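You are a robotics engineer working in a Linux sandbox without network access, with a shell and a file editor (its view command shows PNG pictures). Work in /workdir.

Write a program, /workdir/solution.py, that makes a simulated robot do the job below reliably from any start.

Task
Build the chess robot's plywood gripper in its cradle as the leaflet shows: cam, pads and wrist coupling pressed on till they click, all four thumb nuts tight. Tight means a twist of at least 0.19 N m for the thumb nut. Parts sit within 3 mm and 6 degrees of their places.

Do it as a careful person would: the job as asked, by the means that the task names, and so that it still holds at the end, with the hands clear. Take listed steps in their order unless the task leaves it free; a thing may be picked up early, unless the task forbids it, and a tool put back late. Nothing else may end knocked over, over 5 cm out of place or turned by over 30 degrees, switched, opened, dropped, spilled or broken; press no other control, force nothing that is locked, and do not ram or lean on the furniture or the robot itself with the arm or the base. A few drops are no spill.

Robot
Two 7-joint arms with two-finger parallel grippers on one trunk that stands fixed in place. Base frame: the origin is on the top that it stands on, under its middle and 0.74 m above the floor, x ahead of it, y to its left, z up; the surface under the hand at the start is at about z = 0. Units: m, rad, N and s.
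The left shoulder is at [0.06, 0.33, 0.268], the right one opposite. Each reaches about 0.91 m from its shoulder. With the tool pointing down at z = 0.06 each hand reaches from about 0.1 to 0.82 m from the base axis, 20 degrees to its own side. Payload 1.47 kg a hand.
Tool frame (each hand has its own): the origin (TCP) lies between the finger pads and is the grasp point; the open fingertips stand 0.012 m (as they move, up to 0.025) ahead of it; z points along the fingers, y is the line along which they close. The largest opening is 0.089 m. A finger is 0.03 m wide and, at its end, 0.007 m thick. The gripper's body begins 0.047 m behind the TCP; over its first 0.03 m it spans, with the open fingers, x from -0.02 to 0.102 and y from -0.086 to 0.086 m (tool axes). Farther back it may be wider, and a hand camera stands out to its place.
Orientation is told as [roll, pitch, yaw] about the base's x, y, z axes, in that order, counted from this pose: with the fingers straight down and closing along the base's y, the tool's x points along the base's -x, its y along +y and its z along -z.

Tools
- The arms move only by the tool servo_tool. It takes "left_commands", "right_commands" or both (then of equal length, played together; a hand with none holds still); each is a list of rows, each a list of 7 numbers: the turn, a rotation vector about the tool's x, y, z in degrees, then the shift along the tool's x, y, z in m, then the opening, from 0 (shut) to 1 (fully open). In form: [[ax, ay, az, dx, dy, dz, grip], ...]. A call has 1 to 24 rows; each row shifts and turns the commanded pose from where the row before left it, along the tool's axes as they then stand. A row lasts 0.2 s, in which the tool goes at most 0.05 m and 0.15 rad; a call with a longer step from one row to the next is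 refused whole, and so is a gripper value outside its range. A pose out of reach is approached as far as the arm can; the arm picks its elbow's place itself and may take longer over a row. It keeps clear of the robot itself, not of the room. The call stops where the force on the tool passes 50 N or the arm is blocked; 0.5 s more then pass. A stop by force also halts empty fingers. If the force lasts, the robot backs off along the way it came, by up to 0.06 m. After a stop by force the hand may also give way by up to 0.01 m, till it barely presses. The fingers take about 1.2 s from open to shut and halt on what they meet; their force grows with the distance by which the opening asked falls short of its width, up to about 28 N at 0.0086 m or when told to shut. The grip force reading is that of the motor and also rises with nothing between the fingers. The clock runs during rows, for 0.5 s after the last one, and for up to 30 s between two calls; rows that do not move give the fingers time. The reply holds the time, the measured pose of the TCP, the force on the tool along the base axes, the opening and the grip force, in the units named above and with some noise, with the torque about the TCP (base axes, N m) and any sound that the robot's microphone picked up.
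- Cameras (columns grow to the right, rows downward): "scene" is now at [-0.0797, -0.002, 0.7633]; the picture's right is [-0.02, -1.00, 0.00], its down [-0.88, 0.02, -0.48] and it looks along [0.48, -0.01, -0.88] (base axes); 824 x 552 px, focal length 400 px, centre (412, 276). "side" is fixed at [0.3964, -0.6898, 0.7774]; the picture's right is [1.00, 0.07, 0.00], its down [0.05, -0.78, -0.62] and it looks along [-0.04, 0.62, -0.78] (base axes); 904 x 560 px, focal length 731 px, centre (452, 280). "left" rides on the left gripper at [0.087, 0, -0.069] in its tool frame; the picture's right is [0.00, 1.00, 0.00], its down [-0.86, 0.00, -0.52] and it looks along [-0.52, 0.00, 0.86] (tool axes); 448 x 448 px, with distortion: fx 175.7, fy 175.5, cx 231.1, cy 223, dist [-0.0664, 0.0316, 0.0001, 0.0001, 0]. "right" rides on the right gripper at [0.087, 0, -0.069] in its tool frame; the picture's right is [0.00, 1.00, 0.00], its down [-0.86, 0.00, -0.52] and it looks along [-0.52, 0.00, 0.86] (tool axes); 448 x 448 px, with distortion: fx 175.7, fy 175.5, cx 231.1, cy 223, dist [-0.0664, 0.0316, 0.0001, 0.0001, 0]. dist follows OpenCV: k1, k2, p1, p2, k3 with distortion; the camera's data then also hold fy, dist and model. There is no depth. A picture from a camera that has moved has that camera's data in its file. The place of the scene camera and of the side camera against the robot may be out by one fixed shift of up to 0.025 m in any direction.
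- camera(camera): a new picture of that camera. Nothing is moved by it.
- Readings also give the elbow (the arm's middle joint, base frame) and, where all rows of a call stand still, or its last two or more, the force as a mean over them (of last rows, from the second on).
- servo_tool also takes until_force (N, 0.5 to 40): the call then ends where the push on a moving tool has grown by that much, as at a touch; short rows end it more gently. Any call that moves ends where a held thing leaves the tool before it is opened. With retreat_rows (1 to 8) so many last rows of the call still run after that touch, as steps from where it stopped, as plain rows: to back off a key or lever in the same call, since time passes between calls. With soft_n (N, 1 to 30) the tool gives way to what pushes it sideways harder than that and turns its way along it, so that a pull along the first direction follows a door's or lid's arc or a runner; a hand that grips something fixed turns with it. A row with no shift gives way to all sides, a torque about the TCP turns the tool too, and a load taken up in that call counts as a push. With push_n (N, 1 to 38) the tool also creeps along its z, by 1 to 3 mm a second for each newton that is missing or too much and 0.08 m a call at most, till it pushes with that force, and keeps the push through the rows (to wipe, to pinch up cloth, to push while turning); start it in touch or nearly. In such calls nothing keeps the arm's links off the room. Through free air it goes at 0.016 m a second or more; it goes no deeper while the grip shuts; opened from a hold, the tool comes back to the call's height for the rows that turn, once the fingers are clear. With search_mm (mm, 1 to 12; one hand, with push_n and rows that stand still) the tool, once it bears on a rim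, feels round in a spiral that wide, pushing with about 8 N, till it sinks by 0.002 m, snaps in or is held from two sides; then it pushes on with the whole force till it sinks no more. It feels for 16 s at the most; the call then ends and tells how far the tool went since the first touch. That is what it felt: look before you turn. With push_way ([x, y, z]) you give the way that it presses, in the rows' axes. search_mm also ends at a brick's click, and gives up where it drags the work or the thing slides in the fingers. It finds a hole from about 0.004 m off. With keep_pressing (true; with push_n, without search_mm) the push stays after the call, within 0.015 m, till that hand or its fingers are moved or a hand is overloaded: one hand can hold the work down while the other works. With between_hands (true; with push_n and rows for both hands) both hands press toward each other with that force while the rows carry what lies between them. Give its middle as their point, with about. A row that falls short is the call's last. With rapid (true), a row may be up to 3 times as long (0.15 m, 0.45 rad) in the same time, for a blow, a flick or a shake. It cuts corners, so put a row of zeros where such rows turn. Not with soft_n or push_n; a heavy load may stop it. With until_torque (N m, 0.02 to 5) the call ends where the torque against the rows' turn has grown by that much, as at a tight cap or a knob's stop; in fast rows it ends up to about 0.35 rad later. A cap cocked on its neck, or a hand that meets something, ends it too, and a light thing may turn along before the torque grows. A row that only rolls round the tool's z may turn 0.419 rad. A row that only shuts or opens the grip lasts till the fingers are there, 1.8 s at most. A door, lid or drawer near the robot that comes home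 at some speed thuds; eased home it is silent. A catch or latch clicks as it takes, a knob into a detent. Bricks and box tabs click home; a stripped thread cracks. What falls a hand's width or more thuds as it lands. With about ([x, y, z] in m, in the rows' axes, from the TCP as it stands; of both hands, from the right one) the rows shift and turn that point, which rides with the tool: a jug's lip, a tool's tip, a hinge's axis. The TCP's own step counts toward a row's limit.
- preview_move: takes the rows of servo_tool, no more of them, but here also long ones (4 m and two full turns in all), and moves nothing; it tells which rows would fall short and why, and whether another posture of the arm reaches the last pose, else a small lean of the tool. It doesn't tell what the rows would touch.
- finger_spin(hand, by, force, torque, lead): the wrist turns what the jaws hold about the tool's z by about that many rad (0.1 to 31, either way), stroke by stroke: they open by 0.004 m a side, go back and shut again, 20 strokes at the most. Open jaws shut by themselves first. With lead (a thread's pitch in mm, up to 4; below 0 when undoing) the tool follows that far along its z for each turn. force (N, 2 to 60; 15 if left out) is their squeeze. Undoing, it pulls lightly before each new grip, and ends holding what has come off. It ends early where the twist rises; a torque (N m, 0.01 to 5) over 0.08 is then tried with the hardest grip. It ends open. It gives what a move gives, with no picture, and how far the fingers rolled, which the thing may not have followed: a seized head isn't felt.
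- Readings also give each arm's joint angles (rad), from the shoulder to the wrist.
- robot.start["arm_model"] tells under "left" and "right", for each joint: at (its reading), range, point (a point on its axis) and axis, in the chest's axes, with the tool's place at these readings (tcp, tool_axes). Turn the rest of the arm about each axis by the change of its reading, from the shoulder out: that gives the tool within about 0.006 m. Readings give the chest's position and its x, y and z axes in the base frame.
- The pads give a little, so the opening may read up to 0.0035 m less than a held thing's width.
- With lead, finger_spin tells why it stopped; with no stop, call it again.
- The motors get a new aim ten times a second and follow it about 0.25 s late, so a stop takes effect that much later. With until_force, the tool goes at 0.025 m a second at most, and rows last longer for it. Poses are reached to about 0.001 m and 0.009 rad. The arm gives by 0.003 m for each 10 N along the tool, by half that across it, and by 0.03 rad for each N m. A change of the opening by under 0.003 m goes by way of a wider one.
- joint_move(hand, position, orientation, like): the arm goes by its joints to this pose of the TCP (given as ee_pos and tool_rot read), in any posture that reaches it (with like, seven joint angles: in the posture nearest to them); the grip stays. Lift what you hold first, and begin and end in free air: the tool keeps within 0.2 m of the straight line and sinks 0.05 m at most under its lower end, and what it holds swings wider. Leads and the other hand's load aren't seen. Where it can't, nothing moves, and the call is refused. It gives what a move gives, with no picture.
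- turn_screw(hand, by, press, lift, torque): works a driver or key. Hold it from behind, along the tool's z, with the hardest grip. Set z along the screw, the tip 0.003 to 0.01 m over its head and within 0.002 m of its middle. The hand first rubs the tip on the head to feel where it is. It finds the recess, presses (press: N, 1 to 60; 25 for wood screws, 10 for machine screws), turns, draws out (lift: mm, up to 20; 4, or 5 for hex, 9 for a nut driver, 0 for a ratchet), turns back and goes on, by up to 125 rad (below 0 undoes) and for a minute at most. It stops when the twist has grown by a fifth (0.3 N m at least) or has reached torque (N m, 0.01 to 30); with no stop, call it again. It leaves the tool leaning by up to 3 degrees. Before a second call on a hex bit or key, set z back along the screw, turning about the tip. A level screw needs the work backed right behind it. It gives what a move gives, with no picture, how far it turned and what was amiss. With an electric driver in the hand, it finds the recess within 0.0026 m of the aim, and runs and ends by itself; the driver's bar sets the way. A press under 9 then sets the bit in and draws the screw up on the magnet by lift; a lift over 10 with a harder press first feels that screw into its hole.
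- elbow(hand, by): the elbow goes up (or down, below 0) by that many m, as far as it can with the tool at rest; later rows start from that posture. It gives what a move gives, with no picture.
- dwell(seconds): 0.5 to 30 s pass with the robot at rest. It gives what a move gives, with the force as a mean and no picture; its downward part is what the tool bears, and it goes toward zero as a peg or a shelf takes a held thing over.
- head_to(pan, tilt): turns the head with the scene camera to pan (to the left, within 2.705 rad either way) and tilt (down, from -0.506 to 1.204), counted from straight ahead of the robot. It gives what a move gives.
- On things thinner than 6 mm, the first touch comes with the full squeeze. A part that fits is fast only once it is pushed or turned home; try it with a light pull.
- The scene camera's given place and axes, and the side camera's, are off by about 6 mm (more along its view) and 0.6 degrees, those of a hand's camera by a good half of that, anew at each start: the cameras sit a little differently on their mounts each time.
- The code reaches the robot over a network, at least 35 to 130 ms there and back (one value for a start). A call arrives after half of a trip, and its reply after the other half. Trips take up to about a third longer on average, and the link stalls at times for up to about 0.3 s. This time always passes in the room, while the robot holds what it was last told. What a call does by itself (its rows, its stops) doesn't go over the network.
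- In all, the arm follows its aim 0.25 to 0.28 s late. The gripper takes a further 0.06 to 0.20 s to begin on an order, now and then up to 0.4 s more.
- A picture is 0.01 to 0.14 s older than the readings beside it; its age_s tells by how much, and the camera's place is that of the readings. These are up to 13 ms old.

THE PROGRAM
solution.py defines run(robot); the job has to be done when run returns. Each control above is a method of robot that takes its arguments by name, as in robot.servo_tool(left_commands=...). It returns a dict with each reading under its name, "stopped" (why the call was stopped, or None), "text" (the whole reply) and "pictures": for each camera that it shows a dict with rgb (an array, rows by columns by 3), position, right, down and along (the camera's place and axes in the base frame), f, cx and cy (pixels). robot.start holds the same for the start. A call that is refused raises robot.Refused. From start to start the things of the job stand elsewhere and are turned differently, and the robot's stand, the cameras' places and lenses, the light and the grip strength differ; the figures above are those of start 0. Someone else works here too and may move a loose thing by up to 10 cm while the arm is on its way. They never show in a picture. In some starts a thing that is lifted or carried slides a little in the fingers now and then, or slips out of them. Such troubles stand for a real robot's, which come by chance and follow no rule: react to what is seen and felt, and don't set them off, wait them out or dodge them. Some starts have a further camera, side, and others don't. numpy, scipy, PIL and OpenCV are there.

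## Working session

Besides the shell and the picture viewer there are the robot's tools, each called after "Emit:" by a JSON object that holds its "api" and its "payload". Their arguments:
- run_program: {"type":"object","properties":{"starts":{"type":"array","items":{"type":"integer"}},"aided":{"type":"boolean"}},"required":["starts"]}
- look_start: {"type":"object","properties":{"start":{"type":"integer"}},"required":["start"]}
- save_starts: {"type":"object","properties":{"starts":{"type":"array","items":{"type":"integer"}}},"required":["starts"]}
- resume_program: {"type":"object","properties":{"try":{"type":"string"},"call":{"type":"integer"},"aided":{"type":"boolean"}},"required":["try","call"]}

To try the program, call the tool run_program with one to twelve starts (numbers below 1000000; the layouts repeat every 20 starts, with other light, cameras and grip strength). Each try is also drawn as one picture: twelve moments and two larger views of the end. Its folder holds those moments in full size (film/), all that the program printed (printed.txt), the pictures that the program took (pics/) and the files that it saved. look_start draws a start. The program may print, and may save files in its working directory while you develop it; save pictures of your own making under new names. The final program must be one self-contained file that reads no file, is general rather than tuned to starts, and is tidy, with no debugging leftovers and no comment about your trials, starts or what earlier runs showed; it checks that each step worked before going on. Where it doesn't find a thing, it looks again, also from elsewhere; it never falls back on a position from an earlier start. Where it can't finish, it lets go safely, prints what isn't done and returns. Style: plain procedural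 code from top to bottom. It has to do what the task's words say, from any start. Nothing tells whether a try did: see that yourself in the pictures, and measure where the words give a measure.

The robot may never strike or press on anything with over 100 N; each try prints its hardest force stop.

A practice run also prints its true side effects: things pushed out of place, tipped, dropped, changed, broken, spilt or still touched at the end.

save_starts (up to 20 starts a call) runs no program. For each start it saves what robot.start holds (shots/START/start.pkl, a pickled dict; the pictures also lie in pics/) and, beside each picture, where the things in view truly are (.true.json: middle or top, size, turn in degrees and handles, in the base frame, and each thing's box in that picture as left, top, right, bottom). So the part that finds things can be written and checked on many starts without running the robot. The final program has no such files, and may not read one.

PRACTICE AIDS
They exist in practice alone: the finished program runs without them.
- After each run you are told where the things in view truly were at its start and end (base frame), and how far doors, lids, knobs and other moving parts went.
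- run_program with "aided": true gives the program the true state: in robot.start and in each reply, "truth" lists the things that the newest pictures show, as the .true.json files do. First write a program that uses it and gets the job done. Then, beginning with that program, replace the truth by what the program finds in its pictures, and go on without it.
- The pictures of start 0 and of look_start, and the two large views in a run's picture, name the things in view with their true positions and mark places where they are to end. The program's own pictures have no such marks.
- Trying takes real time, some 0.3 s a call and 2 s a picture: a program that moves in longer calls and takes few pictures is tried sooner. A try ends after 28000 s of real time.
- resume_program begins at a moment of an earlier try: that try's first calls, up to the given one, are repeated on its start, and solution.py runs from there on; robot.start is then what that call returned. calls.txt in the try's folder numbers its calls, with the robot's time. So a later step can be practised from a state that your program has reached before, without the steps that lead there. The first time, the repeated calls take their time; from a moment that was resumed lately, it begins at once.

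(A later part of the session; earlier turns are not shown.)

View /tmp/m.png

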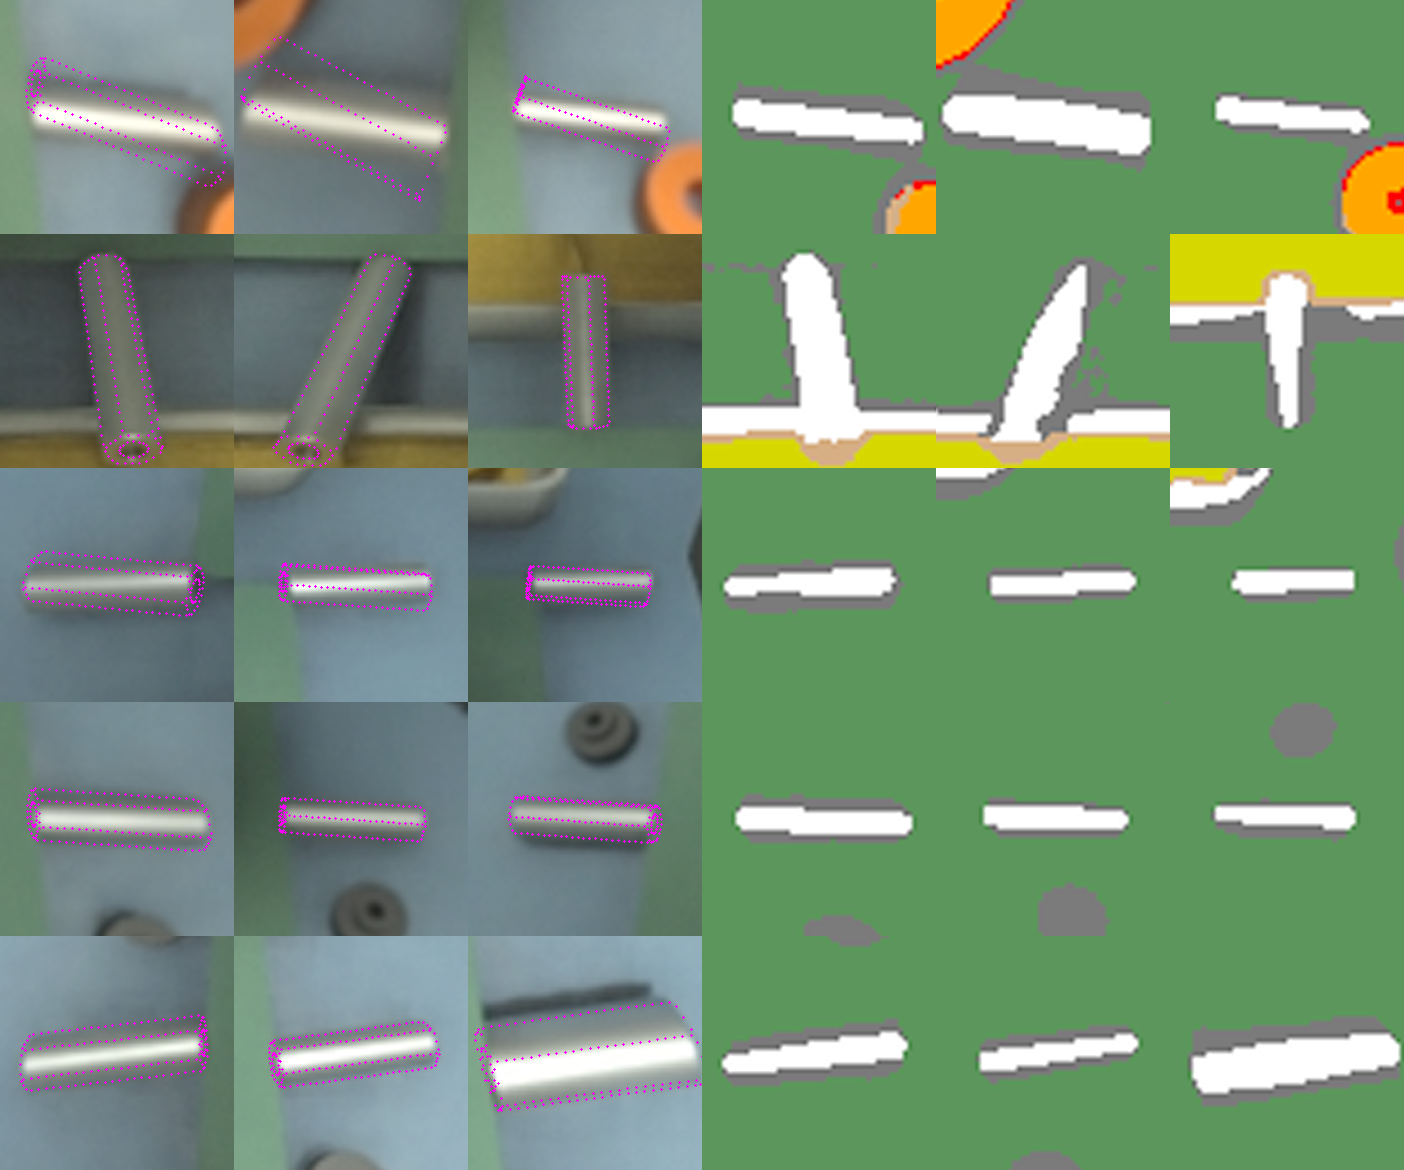

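```bash
cd /workdir; ls -la dev; wc -l dev/p[0-9]*.py
```

```text
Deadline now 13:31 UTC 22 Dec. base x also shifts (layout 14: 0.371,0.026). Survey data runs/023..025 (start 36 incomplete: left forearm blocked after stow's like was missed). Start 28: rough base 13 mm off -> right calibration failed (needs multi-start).
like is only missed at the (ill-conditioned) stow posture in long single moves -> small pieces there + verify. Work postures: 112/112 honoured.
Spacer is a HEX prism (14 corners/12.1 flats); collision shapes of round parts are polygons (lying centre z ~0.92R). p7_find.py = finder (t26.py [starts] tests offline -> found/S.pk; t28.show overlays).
total 280
drwxr-xr-x 3 agent agent 4096 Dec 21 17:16 .
drwxr-xr-x 7 agent agent 4096 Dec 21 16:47 ..
-rw-r--r-- 1 agent agent  204 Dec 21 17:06 all26.sh
-rw-r--r-- 1 agent agent 3557 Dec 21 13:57 base0.py
-rw-r--r-- 1 agent agent 2580 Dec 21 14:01 cal0.py
-rw-r--r-- 1 agent agent 3741 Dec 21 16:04 calib.pkl
-rw-r--r-- 1 agent agent 4215 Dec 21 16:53 devlib.py
-rw-r--r-- 1 agent agent  968 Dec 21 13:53 e1.py
-rw-r--r-- 1 agent agent 1214 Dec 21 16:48 e10.py
-rw-r--r-- 1 agent agent 1172 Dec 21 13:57 e2.py
-rw-r--r-- 1 agent agent 1354 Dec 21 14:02 e3.py
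-rw-r--r-- 1 agent agent  412 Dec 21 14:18 e4.py
-rw-r--r-- 1 agent agent  650 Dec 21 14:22 e5.py
-rw-r--r-- 1 agent agent  728 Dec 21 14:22 e6.py
-rw-r--r-- 1 agent agent 1299 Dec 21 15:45 e7.py
-rw-r--r-- 1 agent agent  604 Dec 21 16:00 e8.py
-rw-r--r-- 1 agent agent  522 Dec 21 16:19 e9.py
drwxr-xr-x 2 agent agent 4096 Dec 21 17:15 found
-rw-r--r-- 1 agent agent  848 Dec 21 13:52 geo.py
-rw-r--r-- 1 agent agent  176 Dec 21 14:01 m003.npy
-rw-r--r-- 1 agent agent  176 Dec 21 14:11 m004L.npy
-rwxr-xr-x 1 agent agent   61 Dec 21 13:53 mk.sh
-rw-r--r-- 1 agent agent 2199 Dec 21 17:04 p0_head.py
-rw-r--r-- 1 agent agent 5636 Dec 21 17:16 p1_shape.py
-rw-r--r-- 1 agent agent 6804 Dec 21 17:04 p2_fit.py
-rw-r--r-- 1 agent agent 3464 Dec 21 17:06 p3_kit.py
-rw-r--r-- 1 agent agent 4176 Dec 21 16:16 p4_arm.py
-rw-r--r-- 1 agent agent 7146 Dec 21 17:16 p5_room.py
-rw-r--r-- 1 agent agent 9600 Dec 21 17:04 p6_travel.py
-rw-r--r-- 1 agent agent 9489 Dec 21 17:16 p7_find.py
-rw-r--r-- 1 agent agent 1567 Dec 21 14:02 t1.py
-rw-r--r-- 1 agent agent  654 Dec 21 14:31 t10.py
-rw-r--r-- 1 agent agent  180 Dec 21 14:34 t11.py
-rw-r--r-- 1 agent agent  278 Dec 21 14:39 t12.py
-rw-r--r-- 1 agent agent  756 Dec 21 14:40 t13.py
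-rw-r--r-- 1 agent agent  380 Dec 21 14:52 t14.py
-rw-r--r-- 1 agent agent  539 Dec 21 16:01 t15.py
-rw-r--r-- 1 agent agent  995 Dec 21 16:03 t16.py
-rw-r--r-- 1 agent agent  751 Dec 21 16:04 t17.py
-rw-r--r-- 1 agent agent 1060 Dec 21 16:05 t18.py
-rw-r--r-- 1 agent agent 1057 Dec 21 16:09 t19.py
-rw-r--r-- 1 agent agent  938 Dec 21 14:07 t2.py
-rw-r--r-- 1 agent agent  661 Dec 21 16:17 t20.py
-rw-r--r-- 1 agent agent  899 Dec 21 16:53 t21.py
-rw-r--r-- 1 agent agent  156 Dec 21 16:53 t22.py
-rw-r--r-- 1 agent agent 1483 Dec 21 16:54 t23.py
-rw-r--r-- 1 agent agent 1888 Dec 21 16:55 t24.py
-rw-r--r-- 1 agent agent 1294 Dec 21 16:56 t25.py
-rw-r--r-- 1 agent agent 2037 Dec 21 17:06 t26.py
-rw-r--r-- 1 agent agent  396 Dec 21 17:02 t27.py
-rw-r--r-- 1 agent agent  698 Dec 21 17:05 t28.py
-rw-r--r-- 1 agent agent 1290 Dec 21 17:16 t29.py
-rw-r--r-- 1 agent agent 1223 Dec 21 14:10 t3.py
-rw-r--r-- 1 agent agent 1158 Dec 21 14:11 t4.py
-rw-r--r-- 1 agent agent 2828 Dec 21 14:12 t5.py
-rw-r--r-- 1 agent agent  722 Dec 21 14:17 t6.py
-rw-r--r-- 1 agent agent  923 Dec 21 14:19 t7.py
-rw-r--r-- 1 agent agent  390 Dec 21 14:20 t8.py
-rw-r--r-- 1 agent agent  337 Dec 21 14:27 t9.py
-rw-r--r-- 1 agent agent 3395 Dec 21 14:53 x_phys.py
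-rw-r--r-- 1 agent agent 1575 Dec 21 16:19 x_util.py
   95 dev/p0_head.py
  111 dev/p1_shape.py
  135 dev/p2_fit.py
   76 dev/p3_kit.py
  106 dev/p4_arm.py
  147 dev/p5_room.py
  213 dev/p6_travel.py
  180 dev/p7_find.py
 1063 total
```

```bash
cd /workdir/dev; cat p0_head.py p1_shape.py p2_fit.py p3_kit.py
```

```text
"""Builds the plywood gripper in its cradle, in the leaflet's order.

The hand cameras are calibrated on the base plate.  Every part is found by fitting its edges in
several pictures, stood upright if need be, measured again in the fingers, set on under force
control and looked at afterwards.  Lengths are in metres unless they are multiplied by MM.
"""
import functools
import itertools
import time

import cv2
import numpy as np
from scipy import ndimage
from scipy.spatial.transform import Rotation

MM = 0.001
UP = np.array([0.0, 0.0, 1.0])
HANDS = ("right", "left")
SIDE = {"right": -1, "left": 1}


class Trouble(Exception):
    """A step did not work out."""


# ---------------------------------------------------------------- poses (4 x 4 matrices)

def frame(position=(0, 0, 0), axes=None):
    pose = np.eye(4)
    pose[:3, 3] = position
    if axes is not None:
        pose[:3, :3] = axes
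    return pose


def turn(vector):
    return cv2.Rodrigues(np.asarray(vector, float))[0]


def spin(angle):
    return turn(UP * angle)


def turn_of(axes):
    return Rotation.from_matrix(axes).as_rotvec()


def inverse(pose):
    return frame(-pose[:3, :3].T @ pose[:3, 3], pose[:3, :3].T)


def apply(pose, points):
    return np.asarray(points) @ pose[:3, :3].T + pose[:3, 3]


def shifted(pose, shift):
    return frame(pose[:3, 3] + shift, pose[:3, :3])


def raised(pose, height):
    return shifted(pose, UP * height)


def dot(first, second):
    return np.einsum("...i,...i->...", first, second)


def unit(vectors):
    return vectors / np.sqrt(np.maximum(dot(vectors, vectors), 1e-24))[..., None]


def wrap(angle):
    return (angle + np.pi) % (2 * np.pi) - np.pi


def heading(vector):
    return np.arctan2(vector[1], vector[0])


def tilt_of(pose):
    return np.arccos(np.clip(pose[2, 2], -1, 1))


def aligning(source, target):
    """The shortest turn that takes one unit vector to another."""
    axis = np.cross(source, target)
    if np.linalg.norm(axis) < 1e-9:
        axis = np.cross(source, [0.6, 0.8, 0.0])
    return turn(unit(axis) * np.arccos(np.clip(source @ target, -1, 1)))


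def gap_xy(first, second):
    return np.linalg.norm(first[:2, 3] - second[:2, 3])


# ---------------------------------------------------------------- shapes: unions of convex prisms

def prism(outline, low, high, smooth=False):
    """A convex upright prism from sizes in mm; a smooth one has no upright edges."""
    outline = np.array(outline, float) * MM
    along = np.roll(outline, -1, 0) - outline
    if np.sum(outline[:, 0] * along[:, 1] - outline[:, 1] * along[:, 0]) < 0:
        return prism(outline[::-1] / MM, low, high, smooth)
    sides = unit(np.c_[along[:, 1], -along[:, 0], np.zeros(len(along))])
    corners = np.vstack([np.c_[outline, np.full(len(outline), z * MM)] for z in (low, high)])
    return {"outline": outline, "low": low * MM, "high": high * MM, "smooth": smooth, "corners": corners,
            "normals": np.vstack([sides, UP, -UP]),
            "offsets": np.r_[dot(sides[:, :2], outline), high * MM, -low * MM],
            "middle": corners.mean(0), "radius": np.linalg.norm(corners - corners.mean(0), axis=1).max()}


def box(x0, x1, y0, y1, low, high):
    return prism([(x0, y0), (x1, y0), (x1, y1), (x0, y1)], low, high)


def polygon(radius, count):
    angles = np.arange(count) * 2 * np.pi / count
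    return radius * np.c_[np.cos(angles), np.sin(angles)]


def oval(radius_x, radius_y, low, high, at=(0, 0)):
    return prism(polygon(1, 16 if radius_x < 4 else 32) * [radius_x, radius_y] + at, low, high, True)


def disc(radius, low, high, at=(0, 0)):
    return oval(radius, radius, low, high, at)


def bar(start, end, width, low, high):
    along = unit(np.subtract(end, start))
    side = np.array([-along[1], along[0]]) * width / 2
    return prism([start - side, end - side, end + side, start + side], low, high)


def depth_outside(solids, points):
    """Roughly how far each point lies outside the solids; below zero inside."""
    columns = np.reshape(points, (-1, 3)).T
    depths = np.min([(s["normals"] @ columns - s["offsets"][:, None]).max(0) for s in solids], axis=0)
    return depths.reshape(np.shape(points)[:-1])


def solid_edges(solid, step):
    """Rows of point, direction, normals of the two faces that meet there, outline-only flag."""
    rows = []
    outline, normals = solid["outline"], solid["normals"][:-2]
    for i, (start, end) in enumerate(zip(outline, np.roll(outline, -1, 0))):
        count = max(1, round(np.linalg.norm(end - start) / step))
        along = np.r_[unit(end - start), 0]
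        for share in (np.arange(count) + 0.5) / count:
            for z, face in ((solid["low"], -UP), (solid["high"], UP)):
                rows.append(np.r_[start + share * (end - start), z, along, face, normals[i], 0])
        count = max(1, round((solid["high"] - solid["low"]) / step))
        for share in (np.arange(count) + 0.5) / count:
            z = solid["low"] + share * (solid["high"] - solid["low"])
            rows.append(np.r_[start, z, UP, normals[i - 1], normals[i], solid["smooth"]])
    return np.array(rows)


def make_shape(solids, marks=(), step=2 * MM):
    """Edges and surface points of a union of solids.  Marks (holes, labels) show by their rims."""
    wires = [solid_edges(solid, step) for solid in solids]
    edges = np.vstack(wires)
    point, first, second = edges[:, 0:3], edges[:, 6:9], edges[:, 9:12]
    free_first = depth_outside(solids, point + 0.2 * MM * (first - second)) > 0
    free_second = depth_outside(solids, point + 0.2 * MM * (second - first)) > 0
    free_corner = depth_outside(solids, point + 0.2 * MM * (first + second)) > 0
    edges = edges[(free_first & free_second) | (free_second & ~free_corner) | (edges[:, 12] > 0) & free_corner]
    for mark in marks:
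        rim = solid_edges(mark, step)
        rim = rim[np.abs(rim[:, 8]) > 0.5]
        rim[:, 9:12] = rim[:, 6:9]
        edges = np.vstack([edges, rim[np.abs(depth_outside(solids, rim[:, 0:3])) < 0.1 * MM]])
    corners = np.vstack([solid["corners"] for solid in solids])
    middle = (corners.min(0) + corners.max(0)) / 2
    return {"solids": solids, "marks": marks, "wires": [wire[:, 0:3] for wire in wires],
            "corners": corners, "middle": middle, "radius": np.linalg.norm(corners - middle, axis=1).max(), "point": edges[:, 0:3], "along": edges[:, 3:6],
            "first": edges[:, 6:9], "second": edges[:, 9:12], "outline_only": edges[:, 12] > 0}


def gap_between(shape, pose, other, other_pose):
    """Roughly the distance between two shapes; below zero where they overlap."""
    relative = inverse(pose) @ other_pose
    least = depth_outside(shape["solids"], apply(relative, other["middle"])) - other["radius"]
    if least > 0.03:
        return least
    return min(depth_outside(shape["solids"], apply(relative, other["point"])).min(),
               depth_outside(other["solids"], apply(inverse(relative), shape["point"])).min())


def hidden(solids, points, eye):
    """Which of the points the solids hide from the eye."""
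    result = np.zeros(len(points), bool)
    rays = eye - points
    offsets = np.array([solid["middle"] for solid in solids])[:, None] - points
    misses = offsets - np.clip(dot(offsets, rays) / dot(rays, rays), 0, 1)[..., None] * rays
    close = dot(misses, misses) < np.array([[solid["radius"] ** 2] for solid in solids])
    for number in np.flatnonzero(close.any(1)):
        solid, near = solids[number], close[number]
        room = solid["offsets"][:, None] - 0.3 * MM - solid["normals"] @ points[near].T
        rate = solid["normals"] @ rays[near].T + 1e-12
        enter = np.where(rate < 0, room / rate, 0).max(0)
        leave = np.where(rate > 0, room / rate, 1).min(0)
        result[near] |= np.maximum(enter, 0) < np.minimum(leave, 1)
    return result


# ---------------------------------------------------------------- cameras and edge fitting

MOUNT = {hand: np.zeros(6) for hand in HANDS}  # each camera's shift and turn on its mount


def make_view(hand, picture, tool, opening):
    axes = np.stack([picture["right"], picture["down"], picture["along"]], 1)
    left, _, right = np.linalg.svd(axes)
    return {"hand": hand, "told": frame(picture["position"], left @ right), "tool": tool, "opening": opening,
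            "focal": np.array([picture["f"], picture["fy"]]), "centre": np.array([picture["cx"], picture["cy"]]),
            "dist": picture["dist"], "rgb": cv2.GaussianBlur(picture["rgb"].astype(np.float32), (0, 0), 0.6)}


def camera_pose(view):
    mount = MOUNT[view["hand"]]
    return view["told"] @ frame(mount[:3], turn(mount[3:]))


def project(view, points):
    local = apply(inverse(camera_pose(view)), points)
    flat = local[..., :2] / np.maximum(local[..., 2:], 1e-3)
    square = np.minimum(dot(flat, flat), 9)[..., None]
    return flat * (1 + view["dist"][0] * square + view["dist"][1] * square ** 2) * view["focal"] + view["centre"]


def sample(image, pixels):
    """The image's values at an array of fractional pixels; zero outside it."""
    flat = pixels.reshape(-1, 2).astype(np.float32)
    count = len(flat)
    rows = np.resize(flat, (count // 1024 + 1, 1024, 2))
    values = cv2.remap(image, rows, None, cv2.INTER_LINEAR).reshape((-1,) + image.shape[2:])[:count]
    return values.reshape(pixels.shape[:-1] + image.shape[2:])


def in_sight(view, points, blockers=()):
    """Which points lie in the picture, hidden neither by the gripper nor by the (solids, pose) blockers."""
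    pixels = project(view, points)
    seen = np.all((pixels > 5) & (pixels < np.array(view["rgb"].shape[1::-1]) - 6), 1)
    eye = camera_pose(view)[:3, 3]
    for solids, pose in [(finger_outlines(round(view["opening"] / MM)), view["tool"]), *blockers]:
        back = inverse(pose)
        seen[seen] = ~hidden(solids, apply(back, points[seen]), apply(back, eye))
    return seen


def facing_edges(shape, pose, view):
    sight = unit(apply(inverse(pose), camera_pose(view)[:3, 3]) - shape["point"])
    first, second = dot(sight, shape["first"]), dot(sight, shape["second"])
    return np.flatnonzero(np.where(shape["outline_only"], first * second < 0, np.maximum(first, second) > 0.08))


def visible_edges(shape, pose, view, blockers=()):
    index = facing_edges(shape, pose, view)
    return index[in_sight(view, apply(pose, shape["point"][index]), [(shape["solids"], pose), *blockers])]


def edge_pixels(shape, pose, view, index):
    """Edge points in the base frame, their pixels, their normals in the picture, and their weights."""
    points = apply(pose, shape["point"][index])
    pixels = project(view, points)
    along = project(view, points + MM * shape["along"][index] @ pose[:3, :3].T) - pixels
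    weight = np.minimum(np.linalg.norm(along, axis=1), 1)
    return points, pixels, unit(along)[:, ::-1] * [1, -1], weight


def find_edges(view, pixels, normals, reach):
    """Offset along each normal to the likeliest edge within reach pixels, and its clearness (0 to 1)."""
    steps = np.arange(-np.ceil(reach) - 1, np.ceil(reach) + 1.1, 0.5)
    line = pixels[:, None] + steps[:, None] * normals[:, None]
    side = normals[:, None, ::-1] * [0.8, -0.8]
    profile = (sample(view["rgb"], line + side) + sample(view["rgb"], line - side)) / 2
    change = profile[:, 2:] - profile[:, :-2]
    slope = np.sqrt(dot(change, change))
    contrast = slope[:, 1:-1] / (2.0 + profile[:, 2:-2] @ np.full(3, 0.035 / 3))
    before, peak, after = slope[:, :-2], slope[:, 1:-1], slope[:, 2:]
    offsets = steps[2:-2] + 0.25 * np.clip((after - before) / np.maximum(2 * peak - before - after, 1e-6), -1, 1)
    clearness = np.where((peak >= before) & (peak > after), contrast ** 2 / (1 + contrast ** 2), 0)
    best = np.argmax(clearness * np.exp(-(offsets / reach) ** 2), 1)
    rows = np.arange(len(pixels))
    return offsets[rows, best], clearness[rows, best]


def edge_equations(shape, pose, view, index, reach):
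    """Linear equations (rates, offsets, weights) in the shape's shift and turn and then in the mount's."""
    points, pixels, normals, weight = edge_pixels(shape, pose, view, index)
    offsets, clearness = find_edges(view, pixels, normals, reach)
    moved = project(view, points + 1e-5 * np.eye(3)[:, None])
    rate = dot(moved - pixels, normals).T / 1e-5
    camera = camera_pose(view)
    rates = np.c_[rate, np.cross(points - pose[:3, 3], rate), -rate @ camera[:3, :3],
                  -np.cross(points - camera[:3, 3], rate) @ camera[:3, :3]]
    return rates, offsets, weight * clearness ** 2


def robust_step(rates, offsets, weights, reach, spread, so_far):
    """Least squares that ignores stray edges and keeps the whole change within about the spread."""
    step = np.zeros(rates.shape[1])
    for scale in (reach, reach / 2, reach / 3):
        weighted = rates.T * (weights / (1 + ((offsets - rates @ step) / scale) ** 2) ** 2) / reach
        step = np.linalg.solve(weighted @ rates + np.diag(1 / spread ** 2), weighted @ offsets - so_far / spread ** 2)
    return step


def agreement(shape, pose, views, blockers=(), least=12):
    """The share of the shape's visible edges that the pictures show where they should be."""
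    found, total = 0.0, 0.0
    for view in views:
        index = visible_edges(shape, pose, view, blockers)
        if len(index):
            _, pixels, normals, weight = edge_pixels(shape, pose, view, index)
            offsets, clearness = find_edges(view, pixels, normals, 1.5)
            found += np.sum(weight * clearness * np.exp(-(offsets / 0.9) ** 2))
            total += weight.sum()
    return found / max(total, least)


def fit(shape, pose, views, spread, reaches=(4, 3, 2, 1.5, 1.5), blockers=(), calibrate=False):
    """Moves a pose till the shape's edges lie on those of the pictures; spread bounds shift and turn."""
    spread = np.r_[spread, [5 * MM] * 3, [0.01] * 3] if calibrate else np.array(spread, float)
    change = np.zeros(len(spread))
    for number, reach in enumerate(reaches):
        if number % 2 == 0:
            visible = [(view, visible_edges(shape, pose, view, blockers)) for view in views]
        equations = [edge_equations(shape, pose, view, index, reach) for view, index in visible if len(index)]
        if not equations:
            break
        rates, offsets, weights = (np.concatenate(column) for column in zip(*equations))
        step = robust_step(rates[:, :len(spread)], offsets, weights, reach, spread, change)
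        change += step
        pose = frame(pose[:3, 3] + step[:3], turn(step[3:6]) @ pose[:3, :3])
        if calibrate:
            MOUNT[views[0]["hand"]] += step[6:]
    return pose


# ---------------------------------------------------------------- the kit, in mm

MAT_TOP = 14 * MM
STUDS = [(45, 45), (45, -45), (-45, 45), (-45, -45)]
PIVOTS = [(-20, 24), (-20, -24)]
SHAFT = (20, 0)
FINGER_TIP = (-98, 0)


def base_shape():
    solids = [box(-58, 58, -58, 58, 0, 8), box(-56, -47, -36, 36, 8, 34), box(-56, -47, -11, 11, 34, 43),
              box(4, 9.3, -16, 16, 8, 14), box(50.7, 56, -16, 16, 8, 14), box(-125, -109, -55, 55, 0, 34)]
    solids += [disc(3, 8, 77, at) for at in STUDS] + [disc(3, 8, 55, at) for at in PIVOTS]
    for side in (1, -1):
        solids += [box(9.3, 50.7, 10.7 * side, 16 * side, 8, 14), box(58.6 * side, 70.6 * side, -35, 35, 0, 6),
                   box(-35, 35, 58.6 * side, 70.6 * side, 0, 6)]
    return make_shape(solids, step=4 * MM)


def finger_shape(side):
    spine = [(48, 0), (-44, 0), (-72, 13 * side), FINGER_TIP]
    solids = [disc(17, 0, 12), disc(3, 12, 22, FINGER_TIP)] + [disc(7, 0, 12, at) for at in spine]
    solids += [bar(start, end, 14.1, 0, 12) for start, end in zip(spine, spine[1:])]
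    return make_shape(solids, [disc(6.1, 0, 12)], step=3 * MM)


def ring_shape(radius, height, bore):
    return make_shape([disc(radius, 0, height)], [disc(bore, 0, height)])


BASE = base_shape()
SHAPES = {
    "servo": make_shape([box(-20, 20, -10, 10, 0, 24), disc(2.9, 24, 32.5, (-10, 0))],
                        [box(-1, 17, -7.5, 7.5, 23.8, 24), disc(7, 23.8, 24, (-10, 0))]),
    "cam": make_shape([oval(22, 14, 0, 12)], [disc(3, 0, 12)]),
    "bush": make_shape([disc(10, 0, 26), disc(5.7, 26, 38)], [disc(3.3, 0, 38)]),
    "left finger": finger_shape(1),
    "right finger": finger_shape(-1),
    "collar": ring_shape(10, 9, 3.5),
    "pad": ring_shape(9, 14, 3.1),
    "spacer": make_shape([prism(polygon(7, 6), 0, 49)], [disc(3.4, 0, 49)]),
    "cover": make_shape([box(-58, 58, -58, 58, 0, 6), disc(7, 6, 22)], [disc(3.6, 0, 6, at) for at in STUDS], 3 * MM),
    "nut": make_shape([disc(7, 0, 4), disc(12.8, 4, 13)], [disc(3.1, 0, 13)]),
    "coupling": ring_shape(18, 18, 7),
}


def tip_reach(opening):
    """How far the fingertips stand ahead of the tool's point."""
    return np.interp(opening, [0, 0.02, 0.04, 0.06, 0.075, 0.089], [24.6, 25, 24.2, 21.5, 17.8, 12.4]) * MM


@functools.cache
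def hand_shape(opening_mm):
    """Fingers, body, camera and wrist, the last three with room to spare."""
    half, tip = opening_mm / 2, tip_reach(opening_mm * MM) / MM
    solids = [box(-26, 36, -55, 55, -75, -43), box(-41, 41, -57, 57, -150, -75), box(30, 109, -29, 29, -117, -50),
              prism(polygon(56, 8), -300, -150)]
    for side in (1, -1):
        for width, thick, low, high in ((15, 7, 0, 17), (16, 13, 17, 42), (16, 21, 42, 50), (16, 29, 50, 58),
                                        (16, 38, 58, 66), (14, min(52, 90 - half), 66, 105)):
            solids.append(box(-width, width, half * side, (half + thick) * side, tip - high, tip - low))
    return make_shape(solids, step=8 * MM)


@functools.cache
def finger_outlines(opening_mm):
    """The gripper as its camera sees it, a little enlarged."""
    half, tip = opening_mm / 2, tip_reach(opening_mm * MM) / MM
    solids = [box(-40, 40, -70, 70, -200, -42)]
    for side in (1, -1):
        for thick, low, high in ((8.5, -1, 15), (15, 15, 38), (26, 38, 50), (45, 50, 105)):
            solids.append(box(-17, 17, (half - 0.7) * side, (half + thick) * side, tip - high, tip - low))
    return solids
```

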